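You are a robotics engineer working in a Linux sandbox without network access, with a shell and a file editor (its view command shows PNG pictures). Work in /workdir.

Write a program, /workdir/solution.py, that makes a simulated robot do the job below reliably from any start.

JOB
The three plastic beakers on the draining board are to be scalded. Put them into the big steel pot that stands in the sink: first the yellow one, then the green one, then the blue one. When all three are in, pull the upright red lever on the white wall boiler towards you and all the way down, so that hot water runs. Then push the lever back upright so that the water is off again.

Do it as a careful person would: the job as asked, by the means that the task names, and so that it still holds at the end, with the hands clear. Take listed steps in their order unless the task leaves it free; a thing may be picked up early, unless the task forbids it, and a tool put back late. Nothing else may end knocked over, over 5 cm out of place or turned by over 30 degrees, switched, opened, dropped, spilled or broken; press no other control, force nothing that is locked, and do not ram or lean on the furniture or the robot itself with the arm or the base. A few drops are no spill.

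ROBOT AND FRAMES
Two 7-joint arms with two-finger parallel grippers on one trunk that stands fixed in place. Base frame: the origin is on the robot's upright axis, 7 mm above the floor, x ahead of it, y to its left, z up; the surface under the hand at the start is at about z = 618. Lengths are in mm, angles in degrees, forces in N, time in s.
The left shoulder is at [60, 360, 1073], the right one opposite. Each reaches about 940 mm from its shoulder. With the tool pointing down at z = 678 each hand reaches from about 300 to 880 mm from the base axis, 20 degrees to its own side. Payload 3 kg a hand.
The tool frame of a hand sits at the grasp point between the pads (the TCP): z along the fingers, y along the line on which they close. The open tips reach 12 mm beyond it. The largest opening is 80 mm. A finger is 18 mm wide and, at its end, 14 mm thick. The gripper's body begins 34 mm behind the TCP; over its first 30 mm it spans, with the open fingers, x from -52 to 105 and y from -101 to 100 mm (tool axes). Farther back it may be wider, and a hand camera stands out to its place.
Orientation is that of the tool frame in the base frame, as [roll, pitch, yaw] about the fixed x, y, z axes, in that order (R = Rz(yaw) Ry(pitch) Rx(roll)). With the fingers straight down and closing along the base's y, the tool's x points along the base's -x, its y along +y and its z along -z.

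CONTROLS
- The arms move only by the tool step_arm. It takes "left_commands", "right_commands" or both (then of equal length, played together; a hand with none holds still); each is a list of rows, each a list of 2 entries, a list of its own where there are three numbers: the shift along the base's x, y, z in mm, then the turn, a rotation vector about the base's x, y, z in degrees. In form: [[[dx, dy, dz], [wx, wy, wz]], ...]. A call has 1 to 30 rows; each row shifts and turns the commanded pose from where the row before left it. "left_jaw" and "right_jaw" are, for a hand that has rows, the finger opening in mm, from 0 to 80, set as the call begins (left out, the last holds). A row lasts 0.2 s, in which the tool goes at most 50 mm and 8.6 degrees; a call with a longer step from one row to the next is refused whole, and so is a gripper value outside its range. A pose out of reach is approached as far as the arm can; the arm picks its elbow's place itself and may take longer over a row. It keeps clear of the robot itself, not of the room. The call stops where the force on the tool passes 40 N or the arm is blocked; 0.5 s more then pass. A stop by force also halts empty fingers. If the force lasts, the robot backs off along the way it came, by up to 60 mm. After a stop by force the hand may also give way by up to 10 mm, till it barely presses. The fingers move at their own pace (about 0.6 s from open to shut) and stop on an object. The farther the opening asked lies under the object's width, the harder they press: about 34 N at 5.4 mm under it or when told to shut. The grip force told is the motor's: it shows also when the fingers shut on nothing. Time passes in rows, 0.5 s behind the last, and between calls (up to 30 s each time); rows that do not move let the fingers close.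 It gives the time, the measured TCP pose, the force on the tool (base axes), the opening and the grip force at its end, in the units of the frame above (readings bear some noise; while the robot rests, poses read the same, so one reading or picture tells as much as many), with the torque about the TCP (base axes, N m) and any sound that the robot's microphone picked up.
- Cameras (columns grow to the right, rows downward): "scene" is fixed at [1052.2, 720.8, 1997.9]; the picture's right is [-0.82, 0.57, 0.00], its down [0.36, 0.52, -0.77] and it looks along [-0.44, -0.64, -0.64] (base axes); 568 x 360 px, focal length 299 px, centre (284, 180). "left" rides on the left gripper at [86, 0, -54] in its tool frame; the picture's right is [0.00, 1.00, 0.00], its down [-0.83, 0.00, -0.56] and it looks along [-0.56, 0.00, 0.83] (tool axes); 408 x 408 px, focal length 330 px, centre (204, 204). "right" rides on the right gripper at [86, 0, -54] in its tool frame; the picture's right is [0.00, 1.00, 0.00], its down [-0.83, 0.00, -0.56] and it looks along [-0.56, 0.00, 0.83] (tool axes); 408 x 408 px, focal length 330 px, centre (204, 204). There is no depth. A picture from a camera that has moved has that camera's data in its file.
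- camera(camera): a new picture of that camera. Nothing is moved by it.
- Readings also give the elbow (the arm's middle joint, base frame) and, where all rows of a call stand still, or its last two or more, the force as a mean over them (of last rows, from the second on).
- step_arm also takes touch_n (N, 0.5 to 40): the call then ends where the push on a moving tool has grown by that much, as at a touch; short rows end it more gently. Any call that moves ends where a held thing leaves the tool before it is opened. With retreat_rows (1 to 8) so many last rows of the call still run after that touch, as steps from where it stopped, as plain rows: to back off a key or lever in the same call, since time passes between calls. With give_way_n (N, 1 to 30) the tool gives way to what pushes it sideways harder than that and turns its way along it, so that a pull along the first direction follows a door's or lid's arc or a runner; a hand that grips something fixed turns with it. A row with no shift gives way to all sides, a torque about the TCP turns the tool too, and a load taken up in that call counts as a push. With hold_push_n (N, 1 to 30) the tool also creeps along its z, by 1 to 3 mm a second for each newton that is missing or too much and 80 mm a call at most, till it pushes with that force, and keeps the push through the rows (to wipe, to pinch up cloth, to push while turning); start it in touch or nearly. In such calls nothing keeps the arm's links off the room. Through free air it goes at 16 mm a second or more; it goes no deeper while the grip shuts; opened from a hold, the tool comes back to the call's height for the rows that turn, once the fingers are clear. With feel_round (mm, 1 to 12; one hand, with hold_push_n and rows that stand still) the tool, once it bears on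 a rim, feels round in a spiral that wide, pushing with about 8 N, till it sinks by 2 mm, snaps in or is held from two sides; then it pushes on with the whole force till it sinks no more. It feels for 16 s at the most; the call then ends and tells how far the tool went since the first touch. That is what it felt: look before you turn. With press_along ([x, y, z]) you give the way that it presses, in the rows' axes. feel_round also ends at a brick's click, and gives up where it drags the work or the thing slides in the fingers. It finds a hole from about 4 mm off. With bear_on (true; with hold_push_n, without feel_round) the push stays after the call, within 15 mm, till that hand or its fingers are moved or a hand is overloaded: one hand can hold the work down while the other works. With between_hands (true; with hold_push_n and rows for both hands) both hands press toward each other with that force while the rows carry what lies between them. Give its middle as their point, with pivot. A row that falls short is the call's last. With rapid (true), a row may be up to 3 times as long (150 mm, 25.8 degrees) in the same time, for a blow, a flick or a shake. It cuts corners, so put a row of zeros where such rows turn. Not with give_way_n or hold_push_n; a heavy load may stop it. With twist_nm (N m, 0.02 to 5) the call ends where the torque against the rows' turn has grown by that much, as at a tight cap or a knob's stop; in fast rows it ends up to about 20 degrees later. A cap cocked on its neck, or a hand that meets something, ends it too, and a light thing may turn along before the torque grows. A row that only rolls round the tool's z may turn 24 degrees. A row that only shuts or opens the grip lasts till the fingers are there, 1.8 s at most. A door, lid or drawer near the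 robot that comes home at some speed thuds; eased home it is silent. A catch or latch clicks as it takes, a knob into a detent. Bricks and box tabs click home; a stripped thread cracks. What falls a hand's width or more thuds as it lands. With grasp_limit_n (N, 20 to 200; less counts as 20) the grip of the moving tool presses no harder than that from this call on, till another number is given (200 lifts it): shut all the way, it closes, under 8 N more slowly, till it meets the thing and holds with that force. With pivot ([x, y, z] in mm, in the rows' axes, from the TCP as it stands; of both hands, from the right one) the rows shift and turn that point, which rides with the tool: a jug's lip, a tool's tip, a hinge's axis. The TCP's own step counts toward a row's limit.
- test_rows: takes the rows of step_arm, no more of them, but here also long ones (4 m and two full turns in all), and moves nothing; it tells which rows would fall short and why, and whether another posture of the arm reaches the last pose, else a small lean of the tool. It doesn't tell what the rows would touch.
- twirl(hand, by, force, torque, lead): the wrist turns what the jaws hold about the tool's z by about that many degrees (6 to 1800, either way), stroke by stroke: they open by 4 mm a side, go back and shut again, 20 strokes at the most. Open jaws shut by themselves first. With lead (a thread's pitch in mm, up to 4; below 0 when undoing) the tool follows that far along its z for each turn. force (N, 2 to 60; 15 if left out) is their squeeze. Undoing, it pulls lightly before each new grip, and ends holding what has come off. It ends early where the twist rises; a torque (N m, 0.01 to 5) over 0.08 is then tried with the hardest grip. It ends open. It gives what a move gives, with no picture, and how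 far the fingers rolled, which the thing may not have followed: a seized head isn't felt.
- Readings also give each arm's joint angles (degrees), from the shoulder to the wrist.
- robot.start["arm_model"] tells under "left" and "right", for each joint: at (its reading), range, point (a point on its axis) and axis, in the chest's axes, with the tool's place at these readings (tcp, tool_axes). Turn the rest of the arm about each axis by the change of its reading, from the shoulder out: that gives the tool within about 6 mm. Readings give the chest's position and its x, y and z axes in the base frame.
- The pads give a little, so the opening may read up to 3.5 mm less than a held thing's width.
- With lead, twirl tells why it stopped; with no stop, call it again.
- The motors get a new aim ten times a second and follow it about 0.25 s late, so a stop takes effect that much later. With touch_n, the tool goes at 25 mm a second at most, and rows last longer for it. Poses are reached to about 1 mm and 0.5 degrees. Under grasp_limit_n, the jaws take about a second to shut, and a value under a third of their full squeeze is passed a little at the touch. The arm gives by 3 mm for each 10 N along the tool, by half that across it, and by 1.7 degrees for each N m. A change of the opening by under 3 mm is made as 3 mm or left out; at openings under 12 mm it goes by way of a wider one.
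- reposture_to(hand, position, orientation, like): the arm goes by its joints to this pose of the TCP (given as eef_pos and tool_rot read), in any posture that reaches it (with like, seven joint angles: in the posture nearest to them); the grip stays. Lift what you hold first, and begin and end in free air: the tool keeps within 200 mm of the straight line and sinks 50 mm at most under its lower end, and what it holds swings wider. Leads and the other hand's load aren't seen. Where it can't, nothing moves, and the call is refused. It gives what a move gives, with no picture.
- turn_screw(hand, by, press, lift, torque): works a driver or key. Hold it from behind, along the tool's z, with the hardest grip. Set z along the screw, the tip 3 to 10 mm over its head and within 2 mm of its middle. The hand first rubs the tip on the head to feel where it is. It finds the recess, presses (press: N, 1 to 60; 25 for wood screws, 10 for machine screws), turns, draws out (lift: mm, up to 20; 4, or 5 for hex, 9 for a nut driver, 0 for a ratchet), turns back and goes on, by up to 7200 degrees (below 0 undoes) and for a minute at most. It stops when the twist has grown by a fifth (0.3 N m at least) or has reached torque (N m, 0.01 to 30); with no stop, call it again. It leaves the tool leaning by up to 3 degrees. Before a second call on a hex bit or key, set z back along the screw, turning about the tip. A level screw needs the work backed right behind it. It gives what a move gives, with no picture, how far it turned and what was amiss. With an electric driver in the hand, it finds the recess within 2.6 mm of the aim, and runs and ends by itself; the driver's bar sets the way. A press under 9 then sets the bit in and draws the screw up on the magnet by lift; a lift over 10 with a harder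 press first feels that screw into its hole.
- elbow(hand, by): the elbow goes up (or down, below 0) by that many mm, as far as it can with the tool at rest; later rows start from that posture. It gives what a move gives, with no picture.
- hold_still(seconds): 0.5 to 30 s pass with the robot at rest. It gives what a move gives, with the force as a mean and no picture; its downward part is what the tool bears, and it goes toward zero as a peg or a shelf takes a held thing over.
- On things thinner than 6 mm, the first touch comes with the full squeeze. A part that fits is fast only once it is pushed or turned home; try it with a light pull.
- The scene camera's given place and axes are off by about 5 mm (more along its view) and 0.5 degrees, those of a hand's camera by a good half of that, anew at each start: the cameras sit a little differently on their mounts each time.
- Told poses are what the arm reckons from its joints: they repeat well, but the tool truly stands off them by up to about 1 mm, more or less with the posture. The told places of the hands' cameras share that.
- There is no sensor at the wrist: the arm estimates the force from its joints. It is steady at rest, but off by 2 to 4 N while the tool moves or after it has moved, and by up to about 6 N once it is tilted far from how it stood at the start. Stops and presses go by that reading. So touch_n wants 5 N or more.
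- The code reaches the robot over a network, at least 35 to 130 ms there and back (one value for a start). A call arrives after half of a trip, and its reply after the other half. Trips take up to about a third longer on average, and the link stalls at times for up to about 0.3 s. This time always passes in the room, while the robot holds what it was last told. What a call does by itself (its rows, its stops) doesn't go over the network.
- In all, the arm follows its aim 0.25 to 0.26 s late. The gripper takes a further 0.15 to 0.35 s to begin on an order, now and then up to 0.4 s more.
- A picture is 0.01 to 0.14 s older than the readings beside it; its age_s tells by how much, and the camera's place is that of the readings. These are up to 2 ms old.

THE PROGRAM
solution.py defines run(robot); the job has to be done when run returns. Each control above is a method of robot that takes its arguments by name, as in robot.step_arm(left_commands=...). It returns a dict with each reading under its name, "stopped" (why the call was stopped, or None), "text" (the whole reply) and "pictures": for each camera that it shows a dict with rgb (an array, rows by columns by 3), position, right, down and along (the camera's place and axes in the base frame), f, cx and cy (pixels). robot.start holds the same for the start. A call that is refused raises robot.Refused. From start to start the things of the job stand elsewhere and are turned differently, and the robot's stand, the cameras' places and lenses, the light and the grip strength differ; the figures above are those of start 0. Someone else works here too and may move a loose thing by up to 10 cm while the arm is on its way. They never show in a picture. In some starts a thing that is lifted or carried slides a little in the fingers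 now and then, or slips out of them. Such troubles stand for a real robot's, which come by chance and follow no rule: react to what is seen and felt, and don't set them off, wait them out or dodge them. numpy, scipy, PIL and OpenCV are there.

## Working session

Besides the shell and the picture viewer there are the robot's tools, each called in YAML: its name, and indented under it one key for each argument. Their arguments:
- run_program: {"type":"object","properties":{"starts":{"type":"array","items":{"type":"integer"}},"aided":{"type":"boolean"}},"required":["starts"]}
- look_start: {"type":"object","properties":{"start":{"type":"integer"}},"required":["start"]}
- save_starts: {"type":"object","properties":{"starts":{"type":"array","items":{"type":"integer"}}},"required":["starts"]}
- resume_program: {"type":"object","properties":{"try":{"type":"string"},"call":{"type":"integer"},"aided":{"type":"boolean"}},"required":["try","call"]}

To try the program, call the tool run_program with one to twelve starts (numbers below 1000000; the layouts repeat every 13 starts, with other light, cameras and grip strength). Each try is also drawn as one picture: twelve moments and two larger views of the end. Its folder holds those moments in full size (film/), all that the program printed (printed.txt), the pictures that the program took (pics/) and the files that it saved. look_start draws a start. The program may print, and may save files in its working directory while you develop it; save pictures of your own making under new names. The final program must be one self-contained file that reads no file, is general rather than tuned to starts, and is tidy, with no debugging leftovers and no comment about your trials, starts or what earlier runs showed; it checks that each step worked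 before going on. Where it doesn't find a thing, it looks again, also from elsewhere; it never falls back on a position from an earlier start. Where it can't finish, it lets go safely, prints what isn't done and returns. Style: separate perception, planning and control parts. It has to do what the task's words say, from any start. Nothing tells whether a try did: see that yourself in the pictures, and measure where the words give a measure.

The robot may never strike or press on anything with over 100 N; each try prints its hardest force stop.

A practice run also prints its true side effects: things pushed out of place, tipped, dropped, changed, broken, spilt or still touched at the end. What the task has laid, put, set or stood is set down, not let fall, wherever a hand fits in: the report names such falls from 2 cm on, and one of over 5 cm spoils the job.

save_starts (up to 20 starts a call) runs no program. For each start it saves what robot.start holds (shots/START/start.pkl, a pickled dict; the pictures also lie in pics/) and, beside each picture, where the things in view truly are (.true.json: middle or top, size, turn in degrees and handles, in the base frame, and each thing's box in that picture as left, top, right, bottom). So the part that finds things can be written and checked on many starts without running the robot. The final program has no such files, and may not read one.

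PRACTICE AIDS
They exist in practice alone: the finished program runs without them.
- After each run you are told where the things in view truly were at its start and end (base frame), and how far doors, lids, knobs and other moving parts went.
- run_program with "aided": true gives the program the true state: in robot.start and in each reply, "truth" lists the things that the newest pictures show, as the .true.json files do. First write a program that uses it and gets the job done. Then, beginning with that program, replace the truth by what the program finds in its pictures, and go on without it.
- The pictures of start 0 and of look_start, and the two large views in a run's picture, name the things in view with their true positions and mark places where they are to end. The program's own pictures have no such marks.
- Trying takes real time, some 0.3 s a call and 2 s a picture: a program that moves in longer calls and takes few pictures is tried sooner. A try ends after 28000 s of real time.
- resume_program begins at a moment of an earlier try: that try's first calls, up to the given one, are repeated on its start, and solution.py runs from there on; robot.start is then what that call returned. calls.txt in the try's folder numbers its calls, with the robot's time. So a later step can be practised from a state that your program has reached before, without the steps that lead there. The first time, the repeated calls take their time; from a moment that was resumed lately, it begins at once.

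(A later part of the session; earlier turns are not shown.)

```bash
cd /workdir && cat src/20_see.py
```

```text
# ======================================================================================
# Perception
# ======================================================================================

def ramp(x, zero, one):
    return np.clip((x - zero) / (one - zero), 0, 1)


def climb(score, start, spread, rounds=10, batch=160):
    """Maximise a score of many parameter rows near a start. Returns the best row and its score."""
    rng = np.random.default_rng(0)
    mean, cov = np.asarray(start, float), np.diag(np.square(spread))
    best, best_score = mean, -np.inf
    for _ in range(rounds):
        rows = np.r_[[mean, best], rng.multivariate_normal(mean, cov, batch)]
        scores = score(rows)
        elite = rows[np.argsort(-scores)[:batch // 8]]
        best, best_score = elite[0], scores.max()
        cov = 0.15 * cov + 0.85 * (elite - mean).T @ (elite - mean) / len(elite)
        mean = elite.mean(0)
    return best, best_score


class View:
    """One picture with its camera. A hand's picture also knows the tool's pose and opening."""

    def __init__(self, picture, tool=None, opening=None, mount_error=(0, 0, 0)):
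        self.rgb = np.asarray(picture["rgb"], np.float32)
        self.axes = np.array([picture["right"], picture["down"], picture["along"]], float)
        self.told_position = np.array(picture["position"], float)
        self.focal, self.centre = picture["f"], complex(picture["cx"] - 0.5, picture["cy"] - 0.5)
        self.tool, self.opening = tool, opening
        self._maps = {}
        self.set_mount_error(mount_error)

    def set_mount_error(self, error):
        """Shift the camera in its own axes, and leave the fingers out of the picture."""
        self.position = self.told_position + np.asarray(error) @ self.axes
        self.free = np.ones(self.rgb.shape[:2], np.float32)
        if self.tool is not None:
            pos, rot = self.tool
            for side in (-1, 1):
                corners = [(x, side * (self.opening / 2 + y), z) for x in (-11, 11)
                           for y, z in ((-2, 13), (16, 13), (-2, -6), (8, -30), (30, -30))]
                self.hide(pos + np.array(corners) @ rot.T)

    def cover(self, corners):
        """A mask of the convex shape that the corners span in the picture."""
        pixels = self.project(corners)
        hull = cv2.convexHull(np.c_[pixels.real, pixels.imag].round().astype(np.int32))
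        return cv2.fillConvexPoly(np.zeros_like(self.free), hull, 1)

    def hide(self, corners):
        self.free *= 1 - self.cover(corners)

    def hide_all_but(self, corners):
        self.free *= self.cover(corners)

    def project(self, points):
        """Pixels as complex numbers, column + i row."""
        local = (points - self.position) @ self.axes.T
        return self.centre + self.focal * (local[..., 0] + 1j * local[..., 1]) / np.maximum(local[..., 2], 1)

    def on_level(self, pixels, height):
        """Where the rays through the pixels meet a level plane."""
        slope = (pixels - self.centre) / self.focal
        rays = np.stack([slope.real, slope.imag, np.ones(slope.shape)], -1) @ self.axes
        return self.position + rays * (height - self.position[2]) / np.minimum(rays[..., 2:], -1e-3)

    @staticmethod
    def sample(image, pixels):
        return ndimage.map_coordinates(image, [pixels.imag, pixels.real], order=1)

    def sees(self, points):
        return self.sample(self.free, self.project(points))

    def edges(self, blur):
        """Edge strength from 0 to 1, with twice the gradient's direction as the complex angle."""
        if "edges" not in self._maps:
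            light = np.log(self.rgb + 30)
            dx, dy = (ndimage.gaussian_filter(light, (1, 1, 0), order) for order in ((0, 1, 0), (1, 0, 0)))
            doubled = (dx + 1j * dy) ** 2
            self._maps["edges"] = doubled.mean(2) / (np.abs(doubled).mean(2) + 0.04 ** 2)
        if blur not in self._maps:
            gain = np.hypot(1.7, blur) / np.hypot(1.7, 1)
            self._maps[blur] = gain * ndimage.gaussian_filter(self._maps["edges"], blur)
        return self._maps[blur]

    def colour(self, name):
        """How much each pixel has this colour, from 0 to 1."""
        if name not in self._maps:
            smooth = cv2.GaussianBlur(self.rgb, (0, 0), 0.7)
            hue, saturation, value = cv2.split(cv2.cvtColor(smooth, cv2.COLOR_RGB2HSV))
            saturation = saturation * value / (value + 2)
            purer_than_card = np.clip((57 - hue) / 25 - 0.5 * ramp(value, 190, 230), 0.2, 0.8)
            middle, width, least = {"yellow": (50, 17, purer_than_card), "green": (138, 38, 0.45),
                                    "blue": (226, 22, 0.7 - 0.25 * ramp(value, 60, 150)),
                                    "red": (357, 16, 0.45)}[name]
            off = np.abs((hue - middle + 180) % 360 - 180)
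            self._maps[name] = ramp(off, width + 4, width - 2) * ramp(saturation, least - 0.1, least + 0.1)
        return self._maps[name]

    def edge_support(self, points, tangents, blur, with_fingers=False):
        """How well edges in the picture follow each of the outlines."""
        pixels = self.project(points)
        along = self.project(points + tangents) - pixels
        agreement = -(self.sample(self.edges(blur), pixels) * np.exp(-2j * np.angle(along))).real
        return (agreement if with_fingers else agreement * self.sample(self.free, pixels)).mean(-1)

    def colour_support(self, name, points, outward, margin):
        """How well each outline has the colour just inside it and not just outside."""
        inner, outer = self.project(points - margin * outward), self.project(points + margin * outward)
        seen = self.sample(self.free, inner) * self.sample(self.free, outer)
        return (seen * (self.sample(self.colour(name), inner) - self.sample(self.colour(name), outer))).mean(-1)


def along_segments(segments, count):
    """Evenly spread points on line segments, and the segments' directions there."""
    start, end = np.asarray(segments, float).transpose(1, 0, 2)[:, :, None]
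    points = start + np.linspace(0.1, 0.9, count)[:, None] * (end - start)
    return points.reshape(-1, 3), np.repeat(unit(end - start), count, 1).reshape(-1, 3)


# ---- the hand cameras' true places

FINGER_EDGES = np.array([
    [(9, 14, 10.6), (9, 0, 10.5)], [(9, 14.1, 10.6), (9, 14.1, -4)], [(9, 9.2, 10.5), (9, 9.4, -4.5)],
    [(9, 8, -4.8), (9, 0, -4.7)], [(9, 8.1, -4.8), (-9, 8.3, -4.8)], [(-9, 8.3, -4.8), (-9, 0, -4.7)],
    [(-9, 8.3, -4.8), (-9.5, 11.5, -10.3)]])


def find_mount_error(views):
    """How far a hand camera sits from its told place, from where the fingers show in its pictures."""
    outlines = []
    for view in views:
        edges = FINGER_EDGES + [0, view.opening / 2, 0]
        points, tangents = along_segments(np.r_[edges, edges * [1, -1, 1]], 7)
        pos, rot = view.tool
        outlines.append((view, pos + points @ rot.T + view.position - view.told_position, tangents @ rot.T))

    def score(errors, blur):
        support = [view.edge_support(points - (errors @ view.axes)[:, None], tangents, blur, True)
                   for view, points, tangents in outlines]
        return np.mean(support, 0) - 2e-4 * length(errors) ** 2

    grid = combinations(*[np.arange(-9, 9.1, 1)] * 3).T
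    return climb(lambda errors: score(errors, 1), grid[score(grid, 2).argmax()], [0.6] * 3, 5, 80)[0]


# ---- the pot and the sink

def pot_outline(pots):
    """The inner and outer edge of the rim."""
    angles = np.arange(0, 360, 3.0)
    radii = POT_RIM + np.resize([-2.3, 2.3], len(angles))
    return pots[..., None, :] + POT_DEPTH * UP + radii[:, None] * level(angles), level(angles + 90)


def sink_outline(origins, headings):
    straight = SINK_HALF - SINK_CORNER
    angles = np.arange(7.5, 90, 15)
    points = np.r_[[(SINK_HALF, y, 0) for y in np.linspace(-straight, straight, 20)],
                   [straight, straight, 0] + SINK_CORNER * level(angles)]
    tangents = level(np.r_[np.zeros(20), angles] + 90)
    rots = turn((headings[:, None] + [0, 90, 180, 270]).reshape(-1, 1) * UP).transpose(0, 2, 1)
    shape = (len(headings), -1, 3)
    return origins[:, None] + (points @ rots).reshape(shape), (tangents @ rots).reshape(shape)


def pot_support(views, pots, blur):
    return sum(view.edge_support(*pot_outline(pots), blur) for view in views)


def sink_support(views, rows, height, blur):
    """Support for sinks given as rows of x, y and heading."""
    outline = sink_outline(np.c_[rows[:, :2], np.full(len(rows), height)], rows[:, 2])
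    return sum(view.edge_support(*outline, blur) for view in views)


def pot_candidates(views, centre, reach, count):
    """The likeliest places of the pot on the level of the centre and within reach of it."""
    xs, ys = (np.arange(-r, r + 1, 7.0) for r in reach)
    grid = centre + combinations(xs, ys, [0]).T
    scores = np.concatenate([pot_support(views, part, 3) for part in np.array_split(grid, len(xs))])
    peaks = np.flatnonzero(scores == ndimage.maximum_filter(scores.reshape(len(xs), -1), 9).ravel())
    return grid[peaks[np.argsort(-scores[peaks])[:count]]]


def fit_pot(views, guess, spread):
    """The pot near a guess, how clear its rim is where it is in view, and how much rim is in view."""
    def score(pots, blur):
        return pot_support(views, pots, blur) - 0.002 * ((pots[:, 2] - guess[2]) / spread[2]) ** 2

    pot = climb(lambda pots: score(pots, 3), guess, spread, 6)[0]
    pot, support = climb(lambda pots: score(pots, 1), pot, np.minimum(spread, 2), 6)
    seen = sum(view.sees(pot_outline(pot)[0]).mean() for view in views)
    return pot, support / max(seen, 0.15), seen


def fit_sink(views, guess, height):
    row = np.r_[guess.origin[:2], guess.heading]
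    for blur, spread in ((3, [8, 8, 2]), (2, [3, 3, 0.7])):
        row, support = climb(lambda rows, b=blur: sink_support(views, rows, height, b), row, spread, 5)
    return Sink(np.r_[row[:2], height], row[2]), support


def find_pot_and_sink(views):
    """Search all that the arms reach for the pot with the sink round it.

    The sink's heading is only known up to a quarter turn. Returns None if they don't show.
    """
    best, best_support = None, 0.03
    centre = np.array([600, 0, WORKTOP_HEIGHT + POT_FLOOR])
    for guess in pot_candidates(views, centre, (500, 1050), 6):
        pot = fit_pot(views, guess, [5, 5, 3])[0]
        height = pot[2] - POT_FLOOR
        offsets = np.arange(-120, 121, 12.0)
        rows = combinations(offsets + pot[0], offsets + pot[1], np.arange(0, 90, 4.0)).T
        row = rows[sink_support(views, rows, height, 3).argmax()]
        sink, support = fit_sink(views, Sink(np.r_[row[:2], height], row[2]), height)
        support *= pot_support(views, pot, 1)
        if support > best_support:
            best, best_support = (pot, sink), support
    return best


def face_the_wall(views, sink):
    """Of the sink's four headings, the one with the robot in front and the beakers on the board."""
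    def evidence(option):
        if option.from_base(np.zeros(3))[0] > -SINK_HALF:
            return 0
        return sum(fit_resting_beaker(views, colour, sink.origin[2], False, option.on_board)[1]
                   for colour in ORDER)

    options = [Sink(sink.origin, (sink.heading + quarter + 180) % 360 - 180) for quarter in (0, 90, 180, 270)]
    scores = [evidence(option) for option in options]
    return options[int(np.argmax(scores))] if max(scores) > sorted(scores)[-2] + 0.25 else None


# ---- the beakers

def across(axis, toward):
    """Two unit vectors square to the axis, the first as near the given direction as may be."""
    first = unit(toward - (toward * axis).sum(-1, keepdims=True) * axis)
    return first, np.cross(axis, first)


def cone_outline(eye, foot, axis, height, foot_radius, top_radius, count=12):
    """Points, tangents and outward directions of the silhouettes of blunt cones."""
    near, side = across(axis, eye - foot)
    eye_height, eye_radius = ((eye - foot) * axis).sum(-1), ((eye - foot) * near).sum(-1)
    widening = (top_radius - foot_radius) / height
    limb = np.arccos(np.clip((foot_radius + widening * eye_height) / (eye_radius + 1e-6), -1, 1))[:, None]
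    run = (np.arange(count) + 0.5) / count
    near_arc, far_arc = limb * (2 * run - 1), np.pi + (np.pi - limb) * (2 * run - 1)
    foot_arc = np.where(eye_height[:, None] > 0, near_arc, far_arc)
    top_arc = np.where(eye_height[:, None] < height, near_arc, far_arc)
    angles = np.c_[foot_arc, top_arc, limb + 0 * run, -limb + 0 * run][..., None]
    heights = height * np.r_[0 * run, 0 * run + 1, run, run][:, None]
    radial = np.cos(angles) * near[:, None] + np.sin(angles) * side[:, None]
    points = foot[:, None] + heights * axis[:, None] + (foot_radius + widening * heights) * radial
    on_arc = (np.arange(4 * count) < 2 * count)[:, None]
    tangents = np.where(on_arc, np.cross(axis[:, None], radial), axis[:, None] + widening * radial)
    outward = unit(np.cross(tangents, points - eye))
    from_middle = points - (foot + height / 2 * axis)[:, None]
    return points, tangents, outward * np.sign((outward * from_middle).sum(-1, keepdims=True))


def beaker_outline(view, feet, axes):
    return cone_outline(view.position, feet, np.broadcast_to(axes, feet.shape),
                        BEAKER_HEIGHT, BEAKER_FOOT, BEAKER_RIM)


def beaker_support(views, colour, feet, axes, slack):
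    """How well beakers fit the pictures within the slack, for the part of them that is in view."""
    support, seen = 0, 0
    angles = np.linspace(-1.3, 1.3, 12)[:, None]
    for view in views:
        points, tangents, outward = beaker_outline(view, feet, axes)
        near, side = across(axes, view.position - feet)
        radial = np.cos(angles) * near[:, None] + np.sin(angles) * side[:, None]
        lip = (feet + BEAKER_HEIGHT * axes)[:, None] + (BEAKER_RIM - 2) * radial
        pixel = length(feet.mean(0) - view.position) / view.focal
        blur = int(np.clip(round(slack / pixel), 1, 6))
        filled = view.sample(view.colour(colour), view.project(points - 12 * outward)).mean(-1)
        in_view = view.sees(points).mean(-1)
        edges = (0.8 * view.edge_support(points, tangents, blur)
                 + 0.2 * view.edge_support(lip, np.cross(axes[:, None], radial), blur))
        contrast = view.colour_support(colour, points, outward, min(2 * pixel + 1.5 * slack, 9))
        weight = 1 if view.tool is not None else 0.3
        support += weight * (0.4 * contrast + 0.6 * edges * ramp(filled, 0, 0.6 * in_view + 1e-3))
        seen += weight * in_view
    return support / (0.9 * np.maximum(seen, 0.27) + 0.06)


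def resting(rows, height, lying):
    """Feet and axes of beakers at rest on a level, from rows of their middles' x, y and heading."""
    if not lying:
        return np.c_[rows[:, :2], np.full(len(rows), height)], np.tile(UP, (len(rows), 1))
    axes = unit(level(rows[:, 2]) + UP * (BEAKER_RIM - BEAKER_FOOT) / BEAKER_HEIGHT)
    middles = np.c_[rows[:, :2], np.full(len(rows), height + (BEAKER_RIM + BEAKER_FOOT) / 2)]
    return middles - BEAKER_HEIGHT / 2 * axes, axes


def fit_resting_beaker(views, colour, height, lying, allowed):
    """The best fit, and its support, of a beaker on one level and at allowed places."""
    rng = np.random.default_rng(0)
    middles = []
    for view in views:
        rows, columns = np.nonzero(view.colour(colour) * view.free > 0.6)
        found = view.on_level(columns + 1j * rows, height + (31 if lying else 55))
        middles.append(rng.permutation(found[allowed(found)])[:200 if lying else 700])
    middles = np.concatenate(middles)
    if not len(middles):
        return None, 0
    headings = np.arange(0, 360, 30.0) if lying else [0.0]
    rows = np.array([(x, y, heading) for x, y, _ in middles for heading in headings])

    def score(rows, slack):
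        return beaker_support(views, colour, *resting(rows, height, lying), slack)

    start = rows[score(rows, 6).argmax()]
    offsets = np.arange(-40, 41, 4.0)
    rows = start + combinations(offsets, offsets, [-15, 0, 15, 165, 180, 195] if lying else [0]).T
    row = climb(lambda rows: score(rows, 2.5), rows[score(rows, 2.5).argmax()], [2, 2, 6], 3, 64)[0]
    row, support = climb(lambda rows: score(rows, 0.7), row, [1.5, 1.5, 3], 5, 64)
    feet, axes = resting(row[None], height, lying)
    return Beaker(feet[0], axes[0]), support


BEAKER_SEEN = 0.4


def find_beaker(views, colour, sink, anywhere=False):
    """The beaker standing on the board or, if anywhere, also lying, in the sink or in the pot."""
    places = [(0, False, sink.on_board)]
    if anywhere:
        places += [(POT_FLOOR, False, sink.holds), (0, True, sink.on_board), (POT_FLOOR, True, sink.holds)]
    best, best_support = None, BEAKER_SEEN
    for height, lying, allowed in places:
        beaker, support = fit_resting_beaker(views, colour, sink.origin[2] + height, lying, allowed)
        if support - 0.04 * lying > best_support:
            best, best_support = beaker, support
    return best


def fit_held_beaker(view, colour, expected):
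    """The beaker in the fingers, which may have swung and slid between the pads; None if not seen."""
    pos, rot = view.tool

    def beakers(rows):
        swing = turn(rows[:, :1] * rot[:, 1] + rows[:, 2:] * rot[:, 0])
        axes = swing @ expected.axis
        return pos + swing @ (expected.foot - pos) - rows[:, 1:2] * axes, axes

    def score(rows, slack):
        return beaker_support([view], colour, *beakers(rows), slack) - 0.002 * rows[:, 2] ** 2

    rows = combinations(np.arange(-45, 46, 2.5), np.arange(-9, 25, 3), [0]).T
    row, support = climb(lambda rows: score(rows, 0.7), rows[score(rows, 2).argmax()], [1.5, 1.5, 1], 7, 96)
    feet, axes = beakers(row[None])
    return Beaker(feet[0], axes[0]) if support > 0.3 else None


# ---- the lever

@dataclass
class Lever:
    """The lever's pivot, the bearing toward the wall and how far it is pulled from upright."""
    pivot: np.ndarray
    heading: float
    angle: float

    def direction(self, angle):
        angle = np.radians(np.asarray(angle))[..., None]
        return np.cos(angle) * UP - np.sin(angle) * level(self.heading)

    def angle_of(self, point):
        off = point - self.pivot
        return np.degrees(np.arctan2(-off @ level(self.heading), off[2]))


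def lever_outline(view, pivots, directions, heading):
    """The silhouettes of the bar and of the cap that it stands on."""
    width = level(heading + 90)
    thickness = np.cross(width, directions)
    side = across(directions, view.position - pivots)[1]
    half = (7.2 * np.abs(side @ width) + 3.2 * np.abs((side * thickness).sum(-1)) + 1)[:, None] * side
    run = np.linspace(26, LEVER_LENGTH - 3, 10)[:, None]
    flanks = [(pivots + sign * half)[:, None] + run * directions[:, None] for sign in (1, -1)]
    top = (pivots + LEVER_LENGTH * directions)[:, None] + np.linspace(-0.6, 0.6, 10)[:, None] * half[:, None]
    bar = (np.concatenate(flanks + [top], 1), np.repeat(np.stack([directions, directions, side], 1), 10, 1),
           np.repeat(np.stack([side, -side, directions], 1), 10, 1))
    cap = cone_outline(view.position, pivots, directions, 20.0, 16.0, 16.0, 6)
    return [np.concatenate(parts, 1) for parts in zip(bar, cap)]


def fit_lever(views, guess, spread):
    """The lever with its pivot near the guess, at any angle; None if it is not seen there."""
    def score(rows, slack):
        support = 0
        for view in views:
            points, tangents, outward = lever_outline(view, rows[:, :3], guess.direction(rows[:, 3]), guess.heading)
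            blur = int(np.clip(round(slack * view.focal / length(guess.pivot - view.position)), 1, 6))
            support += view.colour_support("red", points, outward, 1 + 1.2 * slack)
            support += view.edge_support(points, tangents, blur)
        return support / (2 * len(views)) - 0.005 * (length(rows[:, :3] - guess.pivot) / spread) ** 2

    offsets = np.linspace(-2.4, 2.4, 9) * spread
    rows = np.r_[guess.pivot, 0] + combinations(offsets, offsets, offsets, np.arange(0, 61, 10)).T
    row = climb(lambda rows: score(rows, 2.5), rows[score(rows, 5).argmax()], [spread / 3] * 3 + [4], 5)[0]
    row, support = climb(lambda rows: score(rows, 0.7), row, [1, 1, 1, 1.5], 7)
    return Lever(row[:3], guess.heading, row[3]) if support > 0.35 else None
```

```bash
cd /workdir && cat src/30_arm.py src/40_plan.py
```

```text
# ======================================================================================
# Planning: the arm and the room
# ======================================================================================

def hand_balls():
    """Balls (x, y, z, radius) that fill the hand without its fingers, in the tool frame."""
    balls = [(x, y, z, 7) for x in (-12.5, 12.5) for y in (-94.5, 94.5) for z in (-41, -60, -79, -97)]
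    balls += [(0, y, z, 20) for y in (-75, -45, -15, 15, 45, 75) for z in (-54, -88)]
    balls += [(-38, 0, -56, 21), (-38, 0, -70, 21)]                       # the box on its back
    balls += [(91, 0, -64, 18), (68, 0, -76, 8), (48, 0, -85, 8)]         # the camera and its stalk
    balls += [(0, 0, -128, 46), (0, 0, -165, 45), (0, 0, -205, 46), (0, 0, -250, 47)]
    balls += [(-8, y, -128, 24) for y in (-72, -45, 45, 72)]              # the flange's grip and lead
    return np.array(balls, float)


def finger_balls(opening):
    """Balls that fill both fingers at this opening, in the tool frame."""
    finger = [(-3, 7, 5, 7.5), (3, 7, 5, 7.5), (0, 10, -8, 10), (0, 16, -24, 11)]
    return np.array([(x, side * (opening / 2 + y), z, r) for x, y, z, r in finger for side in (-1, 1)])


def beaker_balls(beaker):
    """Balls that fill one beaker or many."""
    heights, radii = np.array([28.0, 55.0, 85.0]), np.array([28.0, 31.5, 35.0])
    centres = beaker.foot[..., None, :] + heights[:, None] * beaker.axis[..., None, :]
    return np.concatenate([centres, np.broadcast_to(radii[:, None], centres[..., :1].shape)], -1)


HAND_BALLS = hand_balls()
STRAIGHT_ELBOW = np.radians(29)


def place_balls(balls, pos, rot):
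    """Centres of tool-frame balls for one or many tool poses."""
    return pos[..., None, :] + balls[..., :3] @ np.swapaxes(rot, -1, -2)


class Arm:
    """Kinematics and bulk of one arm. Every method takes many postures at once."""

    def __init__(self, reading, name):
        model = reading["arm_model"][name]
        chest, axes = np.array(reading["chest position"]), np.array(reading["chest axes"])
        self.name = name
        self.rest = np.radians(model["at"])
        self.low, self.high = np.radians(model["range"]).T
        self.points = chest + np.array(model["point"]) @ axes
        self.axes = unit(np.array(model["axis"]) @ axes)
        self.tcp = chest + np.array(model["tcp"]) @ axes
        self.tool = Rotation.from_matrix((np.array(model["tool_axes"]) @ axes).T).as_matrix()
        self.shoulder = self.points[0]
        self._fill_links()

    def _fill_links(self):
        """Balls for the upper arm, the elbow, the forearm and the wrist, each with its last joint."""
        shoulder, knuckle, elbow, wrist = self.points[[0, 2, 3, 4]]
        fore = self.axes[4] * np.sign(self.axes[4] @ (wrist - elbow))
        side = self.axes[5]
        balls = [(2, shoulder + s * (knuckle - shoulder), 62) for s in (0, 0.4, 0.75)]
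        balls += [(3, elbow + s * self.axes[3], 58) for s in (-55, 55)]
        balls += [(3, wrist - 315 * fore, 58)]
        balls += [(4, wrist - back * fore + out * side, radius) for back, out, radius in (
            (255, 0, 57), (200, 35, 52), (155, 85, 36), (115, 95, 33), (75, 98, 33), (40, 98, 38),
            (0, 85, 51), (0, 45, 51))]
        balls += [(5, wrist, 50)]
        self.ball_joint = np.array([b[0] for b in balls])
        self.ball_centres = np.array([b[1] for b in balls])
        self.radii = np.r_[[b[2] for b in balls], HAND_BALLS[:, 3]]

    def _links(self, q):
        """For each joint, the turn and shift that the links behind it have made from rest."""
        rot, shift = np.eye(3), np.zeros(3)
        rots, shifts = [], []
        for axis, point, angle in zip(self.axes, self.points, (q - self.rest).T):
            cross = np.cross(np.eye(3), axis)
            angle = np.asarray(angle)[..., None, None]
            joint = np.eye(3) + np.sin(angle) * cross + (1 - np.cos(angle)) * (cross @ cross)
            shift = shift + apply(rot, point - joint @ point)
            rot = rot @ joint
            rots.append(rot)
            shifts.append(shift)
        return np.stack(rots, -3), np.stack(shifts, -2)

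    def pose(self, q):
        rots, shifts = self._links(q)
        return rots[..., 6, :, :] @ self.tcp + shifts[..., 6, :], rots[..., 6, :, :] @ self.tool

    def balls(self, q):
        """Centres of the balls whose sizes are self.radii."""
        rots, shifts = self._links(q)
        links = apply(rots[..., self.ball_joint, :, :], self.ball_centres) + shifts[..., self.ball_joint, :]
        return np.concatenate([links, place_balls(HAND_BALLS, *self.pose(q))], -2)

    def keep_out(self, q):
        """A few generous balls round the arm in one posture."""
        big = self.radii > 40
        hand = place_balls(np.array([[20.0, -55, -50], [20, 55, -50]]), *self.pose(q))
        return np.r_[np.c_[self.balls(q)[big], self.radii[big] + 30], np.c_[hand, [115, 115]]]

    def step(self, q, pos, rot, wish=None):
        """The least joint motion toward the poses, as the robot takes it, and the miss before it."""
        rots, shifts = self._links(q)
        tcp = rots[:, 6] @ self.tcp + shifts[:, 6]
        axes = apply(rots, self.axes)
        levers = (tcp[:, None] - apply(rots, self.points) - shifts) / 1000
        jacobian_t = np.concatenate([np.cross(axes, levers), axes], -1)
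        jacobian = np.swapaxes(jacobian_t, 1, 2)
        error = np.c_[(pos - tcp) / 1000, np.radians(turn_between(rots[:, 6] @ self.tool, rot))]
        wish = np.zeros_like(q) if wish is None else wish
        damping = (2e-5 + 0.05 * length(error) ** 2)[:, None, None] * np.eye(6)
        weights = np.linalg.solve(jacobian @ jacobian_t + damping, (error - apply(jacobian, wish))[..., None])
        return wish + (jacobian_t @ weights)[..., 0], length(error * [1000, 1000, 1000, 200, 200, 200])

    def solve(self, pos, rot):
        """Elbow-up postures for the poses, and their shortfall: 0 if in reach with travel to spare."""
        q = np.tile(self.rest, (len(pos), 1))
        q[:, 0] = np.radians(bearing(pos - self.shoulder)) * np.sign(self.axes[0, 2])
        q[:, 1:] = np.radians([15, 0, 100, 0, 55, 0])
        relative = np.swapaxes(self.pose(q)[1], 1, 2) @ rot
        spin = np.arctan2(relative[:, 1, 0] - relative[:, 0, 1], relative[:, 0, 0] + relative[:, 1, 1])
        q[:, 6] = spin * np.sign(self.axes[6] @ self.tool[:, 2])
        middle = (self.low[6] + self.high[6]) / 2
        miss, busy = np.zeros(len(q)), np.arange(len(q))
        for _ in range(24):
            q[:, 6] = (q[:, 6] - middle + np.pi) % (2 * np.pi) + middle - np.pi
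            wish = -0.8 * q[busy] * (np.arange(7) == 2)
            change, miss[busy] = self.step(q[busy], pos[busy], rot[busy], wish)
            q[busy] += change
            q[:, 3] = np.maximum(q[:, 3], STRAIGHT_ELBOW)
            busy = busy[np.abs(change).max(1) > 2e-3]
            if not len(busy):
                break
        return q, np.maximum(miss - 1, 0) + np.maximum(5 - self.spare_travel(q), 0)

    def spare_travel(self, q):
        """Degrees to the nearest joint limit or to the stretched elbow."""
        limits = np.minimum(q - self.low, self.high - q).min(-1)
        return np.degrees(np.minimum(limits, q[..., 3] - STRAIGHT_ELBOW))


def outside(*gaps):
    """Signed distance from a solid, given the signed distances from its bounding faces."""
    gaps = np.stack(np.broadcast_arrays(*gaps), -1)
    return length(np.maximum(gaps, 0)) + np.minimum(gaps.max(-1), 0)


@dataclass
class Room:
    """What the arms have to keep clear of. The pot is given by the middle of its floor."""
    sink: Sink
    pot: np.ndarray = None
    beakers: dict = field(default_factory=dict)
    other_arm: np.ndarray = field(default_factory=lambda: np.zeros((0, 4)))
    mind_tap: bool = True

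    def without(self, colour):
        return replace(self, beakers={c: b for c, b in self.beakers.items() if c != colour})

    def in_pot(self, beaker):
        off = beaker.middle - self.pot
        return length(off[:2]) < POT_INNER and off[2] < POT_DEPTH

    def pot_distance(self, points):
        off = points - self.pot
        radius, over = length(off[..., :2]), off[..., 2] - POT_DEPTH
        wall = outside(np.abs(radius - POT_RIM) - (POT_RIM - POT_INNER), over)
        handles = outside(np.maximum(POT_RIM - radius, radius - POT_HANDLES), over + 8)
        return np.minimum(wall, handles)

    def beaker_distance(self, points):
        nearest = np.full(points.shape[:-1], np.inf)
        for beaker in self.beakers.values():
            along = (points - beaker.foot) @ beaker.axis
            across = length(points - beaker.foot - along[..., None] * beaker.axis)
            radius = np.interp(along, [0, BEAKER_HEIGHT], [BEAKER_FOOT, BEAKER_RIM])
            nearest = np.minimum(nearest, outside(across - radius, np.maximum(-along, along - BEAKER_HEIGHT)))
        return nearest

    def fitting_distance(self, points):
        local = self.sink.from_base(points)
        beside = np.maximum(self.sink.inside_by(points) - 2, FITTING_BOXES[0, 0, 0] - local[..., 0])
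        nearest = np.minimum(outside(beside, local[..., 2]), local[..., 2] + SINK_DEPTH)
        for low, high in np.r_[FITTING_BOXES, TAP_BOX] if self.mind_tap else FITTING_BOXES:
            gaps = np.maximum(low - local, local - high)
            nearest = np.minimum(nearest, length(np.maximum(gaps, 0)) + np.minimum(gaps.max(-1), 0))
        for ball in SPOUT_BALLS:
            nearest = np.minimum(nearest, length(local - ball[:3]) - ball[3])
        return nearest

    def clearance(self, centres, radii):
        """The least gap between each set of balls and the room."""
        gaps = np.minimum(self.fitting_distance(centres), self.beaker_distance(centres))
        if self.pot is not None:
            gaps = np.minimum(gaps, self.pot_distance(centres))
        for ball in self.other_arm:
            gaps = np.minimum(gaps, length(centres - ball[:3]) - ball[3])
        return (gaps - radii).min(-1)

    def arm_clearance(self, arm, q, carried=None):
        """The least gap of the arm in each posture, with further balls that ride on the tool."""
        gaps = self.clearance(arm.balls(q), arm.radii)
        if carried is None:
            return gaps
        return np.minimum(gaps, self.clearance(place_balls(carried, *arm.pose(q)), carried[..., 3]))


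# ======================================================================================
# Planning: grips, places and paths
# ======================================================================================
# A beaker is pinched by its wall, one finger inside and one outside. A "hold" is the
# beaker's pose in the tool frame.

GRIP_DEPTH = 11.0               # of the grasp point below the rim
PICK_OPENING, RELEASE_OPENING = 36.0, 15.0
APPROACH, LIFT = 60.0, 55.0
FINGERS_DOWN = tool_rot(0, 0)


def pinch_hold(side, pitch):
    """The holds with the beaker to one side of the fingers and the hand pitched against its axis."""
    side, pitch = np.broadcast_arrays(np.asarray(side, float), pitch)
    height = BEAKER_HEIGHT - GRIP_DEPTH
    wall = BEAKER_RIM - 3 - GRIP_DEPTH * np.tan(np.radians(BEAKER_WALL_SLOPE))
    to_tool = np.swapaxes(turn(side[..., None] * [-BEAKER_WALL_SLOPE, 0, 0]) @ tool_rot(0, pitch), -1, -2)
    return Beaker(-apply(to_tool, side[..., None] * [0, wall, 0] + height * UP), to_tool @ UP)


def swing_onto(first, second):
    """The smallest turns that take the first directions to the second."""
    axis = np.cross(first, second)
    return turn(unit(axis) * np.degrees(np.arctan2(length(axis), (first * second).sum(-1)))[..., None])


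def holding_poses(hold, beaker, yaws):
    """Tool poses that have the beaker in this hold, turned by the yaws about its axis."""
    rot = swing_onto(UP, beaker.axis) @ turn(yaws[:, None] * UP) @ swing_onto(hold.axis @ FINGERS_DOWN.T, UP)
    rot = rot @ FINGERS_DOWN
    return beaker.foot - apply(rot, hold.foot), rot


def tightness(gap, scale):
    """A cost that is 1 at no gap, fades with the gap and grows steadily with an overlap."""
    return np.exp(-np.maximum(gap, 0) / scale) - np.minimum(gap, 0) / scale


def posture_cost(arm, q, shortfall):
    return tightness(arm.spare_travel(q) - 5, 5) + np.where(shortfall > 0, 20 + shortfall, 0)


@dataclass
class Stance:
    """A tool pose with the posture that reaches it."""
    pos: np.ndarray
    rot: np.ndarray
    q: np.ndarray
    cost: float = 0.0


def stance_at(arm, pos, rot):
    return Stance(pos, rot, arm.solve(pos[None], rot[None])[0][0])


def cheapest(pos, rot, q, costs, usable):
    if not usable.any():
        return None
    best = np.where(usable, costs, np.inf).argmin()
    return Stance(pos[best], rot[best], q[best], costs[best])


def approach_offset(rot, beaker):
    """From a grip to where the fingers stand ready before the beaker's mouth."""
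    return APPROACH * unit(beaker.axis - rot[..., 2])


def plan_grip(arm, room, hold, beaker, like):
    """How to take up or set down a beaker in this hold, in a posture like the given one; or None."""
    pos, rot = holding_poses(hold, beaker, np.arange(0, 360, 10.0))
    q, shortfall = arm.solve(pos, rot)
    fingers = finger_balls(PICK_OPENING)
    gap, finger_gap = room.arm_clearance(arm, q), room.clearance(place_balls(fingers, pos, rot), fingers[:, 3])
    for offset in (approach_offset(rot, beaker), LIFT * UP):
        q_off, short = arm.solve(pos + offset, rot)
        gap, shortfall = np.minimum(gap, room.arm_clearance(arm, q_off)), shortfall + short
    costs = (4 * tightness(gap, 10) + 4 * tightness(finger_gap, 5) + 2 * posture_cost(arm, q, shortfall)
             + 0.1 * length(q - like))
    return cheapest(pos, rot, q, costs, (shortfall == 0) & (gap > 6) & (finger_gap > 2))


def plan_relay(arms, rooms, beaker, worker, next_hold):
    """Stand a beaker beside the sink, where the worker can take it as needed.

    Returns the hand, its hold and the place, or None.
    """
    sink = rooms[worker].sink
    spots = [Beaker(sink.to_base([x, SINK_HALF + y, 0])) for x, y in ((-235, 80), (-240, 135), (-165, 70), (-100, 70))]
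    spots = [spot for spot in spots if rooms[worker].beaker_distance(spot.mouth) > BEAKER_RIM + 20
             and plan_grip(arms[worker], rooms[worker], next_hold, spot, arms[worker].rest)]
    best, best_cost = None, np.inf
    for pitch, hand, side in itertools.product((0, 15, -15, 30, -30, -45, -60), HANDS, (-1, 1)):
        hold, cost = pinch_hold(side, pitch), abs(pitch) / 30
        pick = cost < best_cost and plan_grip(arms[hand], rooms[hand], hold, beaker, arms[hand].rest)
        for rank, spot in enumerate(spots if pick else []):
            put = plan_grip(arms[hand], rooms[hand], hold, spot, pick.q)
            if put and cost + pick.cost + put.cost + 0.3 * rank < best_cost:
                best, best_cost = (hand, hold, spot), cost + pick.cost + put.cost + 0.3 * rank
    return best


# ---- places in the pot, which is only a little wider than the hand

class SetDowns:
    """Ways to stand a beaker in the pot, with their costs.

    A row holds the foot's x and y from the pot's middle, the hand's yaw, the beaker's lean about
    x and y, the gap left under it, and the side and pitch of the pinch unless a hold is given.
    """
    STEPS = np.array([6, 6, 10, 2.5, 2.5, 3, 0, 4])

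    def __init__(self, arm, room, rows, hold=None):
        self.rows = rows
        self.pot = room.pot
        lean, gap_below = np.c_[rows[:, 3:5], np.zeros(len(rows))], np.maximum(rows[:, 5], 0)
        holds = pinch_hold(rows[:, 6], rows[:, 7])
        if hold is not None:
            holds.foot[:], holds.axis[:] = hold.foot, hold.axis
        self.feet = room.pot + np.c_[rows[:, :2], np.zeros(len(rows))]
        raised = gap_below + BEAKER_FOOT * np.sin(np.radians(length(lean)))
        self.pos, self.rot = holding_poses(holds, Beaker(self.feet + raised[:, None] * UP, turn(lean) @ UP), rows[:, 2])

        tool = np.r_[HAND_BALLS[HAND_BALLS[:, 2] > -70], finger_balls(RELEASE_OPENING)]
        balls = np.concatenate([np.broadcast_to(tool, (len(rows), *tool.shape)), beaker_balls(holds)], 1)
        self.centres, self.radii = place_balls(balls, self.pos, self.rot), balls[0, :, 3]

        gap = (room.pot_distance(place_balls(HAND_BALLS, self.pos, self.rot)) - HAND_BALLS[:, 3]).min(1)
        fits = gap > 0
        self.q, shortfall = np.tile(arm.rest, (len(rows), 1)), np.full(len(rows), 100.0)
        if fits.any():
            self.q[fits], shortfall[fits] = arm.solve(self.pos[fits], self.rot[fits])
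            gap[fits] = np.minimum(gap[fits], room.arm_clearance(arm, self.q[fits]))
        neighbours = np.minimum((room.beaker_distance(self.centres) - self.radii).min(1),
                                room.beaker_distance(self.feet + BEAKER_HEIGHT * UP) - BEAKER_RIM)
        self.gap = gap
        self.costs = (8 * tightness(gap, 3) + 4 * tightness(neighbours, 3) + posture_cost(arm, self.q, shortfall)
                      + 4 * tightness(POT_INNER - BEAKER_RIM - length(rows[:, :2]), 3)
                      + 0.03 * length(lean) + (length(lean) / 11) ** 4 + gap_below / 8 + (gap_below / 20) ** 4
                      + 0.1 * (rows[:, 7] / 20) ** 2 + (rows[:, 7] / 28) ** 8)

    def crowding(self, feet):
        """The cost of each set-down (columns) beside a beaker already standing at each foot (rows)."""
        off = self.centres[None] - feet[:, None, None]
        gaps = (outside(length(off[..., :2]) - BEAKER_RIM, off[..., 2] - BEAKER_HEIGHT) - self.radii).min(-1)
        return 4 * tightness(np.minimum(gaps, length(self.feet[None] - feet[:, None]) - 2 * BEAKER_RIM), 3)


def explore_set_downs(arm, room, hold=None):
    """The best way found to each patch of the pot's floor."""
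    rng = np.random.default_rng(0)
    rows = rng.uniform(-1, 1, (12000, 8)) * [70, 70, 180, 0, 0, 0, 1, 28]
    rows[:, 6] = np.sign(rows[:, 6])
    costs = SetDowns(arm, room, rows, hold).costs
    for generation in range(14):
        order = np.argsort(costs)
        keep = order[np.unique(np.round(rows[order, :2] / 9) @ [1, 100], return_index=True)[1]]
        keep = keep[np.argsort(costs[keep])[:220]]
        rows, costs = rows[keep], costs[keep]
        if generation < 13:
            parents = rows[(len(rows) * rng.random(1100) ** 1.5).astype(int)]
            changes = rng.normal(size=parents.shape) * (rng.random(parents.shape) < 0.6)
            children = parents + changes * SetDowns.STEPS
            children[:, :2] += np.radians((children - parents)[:, [4, 3]]) * [-BEAKER_HEIGHT, BEAKER_HEIGHT]
            rows, costs = np.r_[rows, children], np.r_[costs, SetDowns(arm, room, children, hold).costs]
    return SetDowns(arm, room, rows, hold)


def sequence_costs(arm, room, plans, hold=None):
    """The costs of plans that each list one set-down for every beaker still to go in."""
    steps = [SetDowns(arm, room, plans[:, i], hold if i == 0 else None) for i in range(plans.shape[1])]
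    return sum(step.costs for step in steps) + sum(
        np.diagonal(later.crowding(earlier.feet)) for earlier, later in itertools.combinations(steps, 2))


def polish_set_downs(arm, room, plan, hold=None, rounds=8):
    """A plan near the given one that suits the room and the hold best, and its cost."""
    def score(rows):
        return -sequence_costs(arm, room, rows.reshape(len(rows), *plan.shape), hold)

    row, merit = climb(score, plan.ravel(), np.tile(SetDowns.STEPS / 5, len(plan)), rounds, 120)
    return row.reshape(plan.shape), -merit


def plan_set_downs(arm, room, count, hold=None):
    """Set-downs for one to three beakers that leave room for each other, and their cost."""
    later = explore_set_downs(arm, room) if count > 1 or hold is None else None
    first = later if hold is None else explore_set_downs(arm, room, hold)
    total = first.costs
    if count > 1:
        after_first = later.crowding(first.feet) + later.costs
        total = total[:, None] + after_first
    if count > 2:
        total = total[:, :, None] + after_first[:, None, :] + later.crowding(later.feet)
    chosen = np.unravel_index(total.argmin(), total.shape)
    plan = np.array([first.rows[chosen[0]]] + [later.rows[i] for i in chosen[1:]])
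    return polish_set_downs(arm, room, plan, hold)


def plan_hover(arm, room, row, hold):
    """A stance straight above a set-down, with the beaker clear of the pot's rim."""
    down = SetDowns(arm, room, row[None], hold)
    pos = down.pos[0] + (POT_DEPTH + np.arange(110, 19, -15.0))[:, None] * UP
    rot = np.tile(down.rot[0], (len(pos), 1, 1))
    q, shortfall = arm.solve(pos, rot)
    costs = 0.05 * np.arange(len(pos)) + 2 * tightness(room.arm_clearance(arm, q), 12) + posture_cost(arm, q, shortfall)
    return cheapest(pos, rot, q, costs, np.ones(len(pos), bool))


ROOMY = 2.5
PULL_OPENING, PULL_RUN_UP = 60.0, 14.0


def plan_pot_pull(arm, room, direction, distance):
    """Where to dip the open fingers into the pot to draw it along by its wall; or None."""
    tilts, spins = combinations(np.arange(-25, 26, 5.0), [0, 180])
    rot = tool_rot(bearing(-direction), tilts, spins)
    fingers = finger_balls(PULL_OPENING)
    pos = np.tile(room.pot + (POT_DEPTH - 8) * UP + 60 * direction, (len(rot), 1))
    for _ in range(4):
        pos += (room.pot_distance(place_balls(fingers, pos, rot)) - fingers[:, 3]).min(1)[:, None] * direction
    q_end, short_end = arm.solve(pos + distance * direction, rot)
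    pos = pos - PULL_RUN_UP * direction
    q, shortfall = arm.solve(pos, rot)
    gap = np.minimum(room.arm_clearance(arm, q),
                     replace(room, pot=room.pot + distance * direction).arm_clearance(arm, q_end))
    costs = 4 * tightness(gap, 8) + posture_cost(arm, q, shortfall) + np.abs(tilts) / 30
    return cheapest(pos, rot, q, costs, (shortfall + short_end == 0) & (gap > 9))


def pot_pull_options(arm, room, distance):
    """The directions toward the arm in which the pot can be drawn, each with its stance."""
    for swerve in (0, 20, -20, 40, -40):
        direction = level(bearing(arm.shoulder - room.pot) + swerve)
        has_room = room.sink.inside_by(room.pot + distance * direction) > POT_HANDLES + 5
        stance = has_room and plan_pot_pull(arm, room, direction, distance)
        if stance:
            yield direction, stance


# ---- the lever

LEVER_OPENING, LEVER_APPROACH = 50.0, 70.0


def plan_lever_grip(arm, room, lever):
    """A pinch from both sides that can follow the lever all its way without turning; or None."""
    tilts, spins = combinations(np.arange(55, 106, 5.0), [0, 180])
    rot = tool_rot(lever.heading, tilts, spins)
    pos = np.tile(lever.pivot + LEVER_GRIP * lever.direction(lever.angle), (len(rot), 1))
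    others = [pos - LEVER_APPROACH * rot[:, :, 2]]
    others += [0 * pos + lever.pivot + LEVER_GRIP * lever.direction(angle) for angle in (-5, LEVER_TRAVEL + 5)]
    room = replace(room, mind_tap=False)
    costs, usable = np.abs(tilts - 75) / 40 + spins / 200, np.ones(len(rot), bool)
    for place in others + [pos]:
        q, shortfall = arm.solve(place, rot)
        gap = room.arm_clearance(arm, q)
        costs += posture_cost(arm, q, shortfall) + tightness(gap, 15) + 0.1 * tightness(np.abs(q[:, 5]), 0.2)
        usable &= (shortfall == 0) & (gap > 12)
    return cheapest(pos, rot, q, costs, usable)


# ---- looking, resting and getting there

def plan_views(arm, room, like, target, distances, slopes, headings):
    """Stances that aim the camera at the target, the best first. Earlier choices are preferred."""
    ranks = combinations(range(len(distances)), range(len(slopes)), range(len(headings))).sum(0)
    distance, slope, heading = combinations(distances, slopes, headings)
    rot = tool_rot(heading, 90 - slope - CAMERA_SLANT)
    pos = target - distance[:, None] * tool_rot(heading, 90 - slope)[:, :, 2] - rot @ CAMERA_IN_TOOL
    q, shortfall = arm.solve(pos, rot)
    gap = room.arm_clearance(arm, q, finger_balls(80))
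    costs = 0.2 * ranks + posture_cost(arm, q, shortfall) + 2 * tightness(gap, 20) + 0.1 * length(q - like)
    return [Stance(pos[i], rot[i], q[i], costs[i]) for i in np.argsort(costs) if shortfall[i] == 0 and gap[i] > 30]


def plan_rest(arm, room):
    """A stance drawn back toward the arm's own shoulder, clear of the room and of the other arm."""
    outward = np.sign(arm.shoulder[1]) * np.arange(20, -41, -10.0)
    pos, rot = arm.shoulder + 340 * level(outward) + 230 * UP, tool_rot(outward, 0)
    q = arm.solve(pos, rot)[0]
    costs = 10 * tightness(room.arm_clearance(arm, q), 30) + 0.1 * np.arange(len(q))
    return cheapest(pos, rot, q, costs, np.ones(len(q), bool))


def plan_path(arm, room, q, start_pos, goal, carried, floor=-np.inf):
    """Tool poses on a clear way to the goal, with the tool above the floor; or None.

    Each candidate is played through as the robot would follow it, elbow and all.
    """
    count = int(np.clip(max(length(goal.pos - start_pos) / 20, np.abs(goal.q - q).max() / 0.08), 6, 60))
    run = np.linspace(0, 1, count + 1)[:, None]
    curved, rots = arm.pose(q + run * (goal.q - q))
    curved += (1 - run) * (start_pos - curved[0]) + run * (goal.pos - curved[-1])
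    straight = start_pos + run * (goal.pos - start_pos)
    rots[-1] = goal.rot
    bulge = np.minimum(1, 1.3 * np.sin(np.pi * run))
    detours = [up * UP - back * level(room.sink.heading) for up in (0, 50, 130, -90) for back in (0, 70, 160, -70)]
    paths = np.array([way + bulge * detour for way in (straight, curved) for detour in detours])

    postures, miss = [np.tile(q, (len(paths), 1))], np.zeros(len(paths))
    for i in range(1, count + 1):
        now = postures[-1]
        for _ in range(3):
            change, left = arm.step(now, paths[:, i], rots[i])
            now = now + change
        postures.append(now)
        miss = np.maximum(miss, left)
    postures = np.stack(postures, 1)
    jerk = np.abs(np.diff(postures, axis=1)).max((1, 2))
    spare = arm.spare_travel(postures)
    gaps = room.arm_clearance(arm, postures.reshape(-1, 7), carried).reshape(len(paths), -1)
    wanted = np.minimum(30, np.minimum(gaps[:, :1] + 0.15 * length(paths - start_pos),
                                       np.maximum(gaps[:, -1:], 8) + 0.15 * length(paths - goal.pos)))
    lack = np.maximum(wanted - gaps, 0).max(1)
    usable = ((gaps.min(1) > min(6, gaps[0, 0] - 2)) & (miss < 2) & (jerk < 0.45)
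              & (spare.min(1) > min(3, spare[0, 0] - 1)) & (paths[..., 2].min(1) > floor))
    if not usable.any():
        return None
    costs = length(np.diff(paths, axis=1)).sum(1) + 30 * lack + 300 * tightness(spare.min(1), 8)
    return paths[np.where(usable, costs, np.inf).argmin(), 1:], rots[1:]
```

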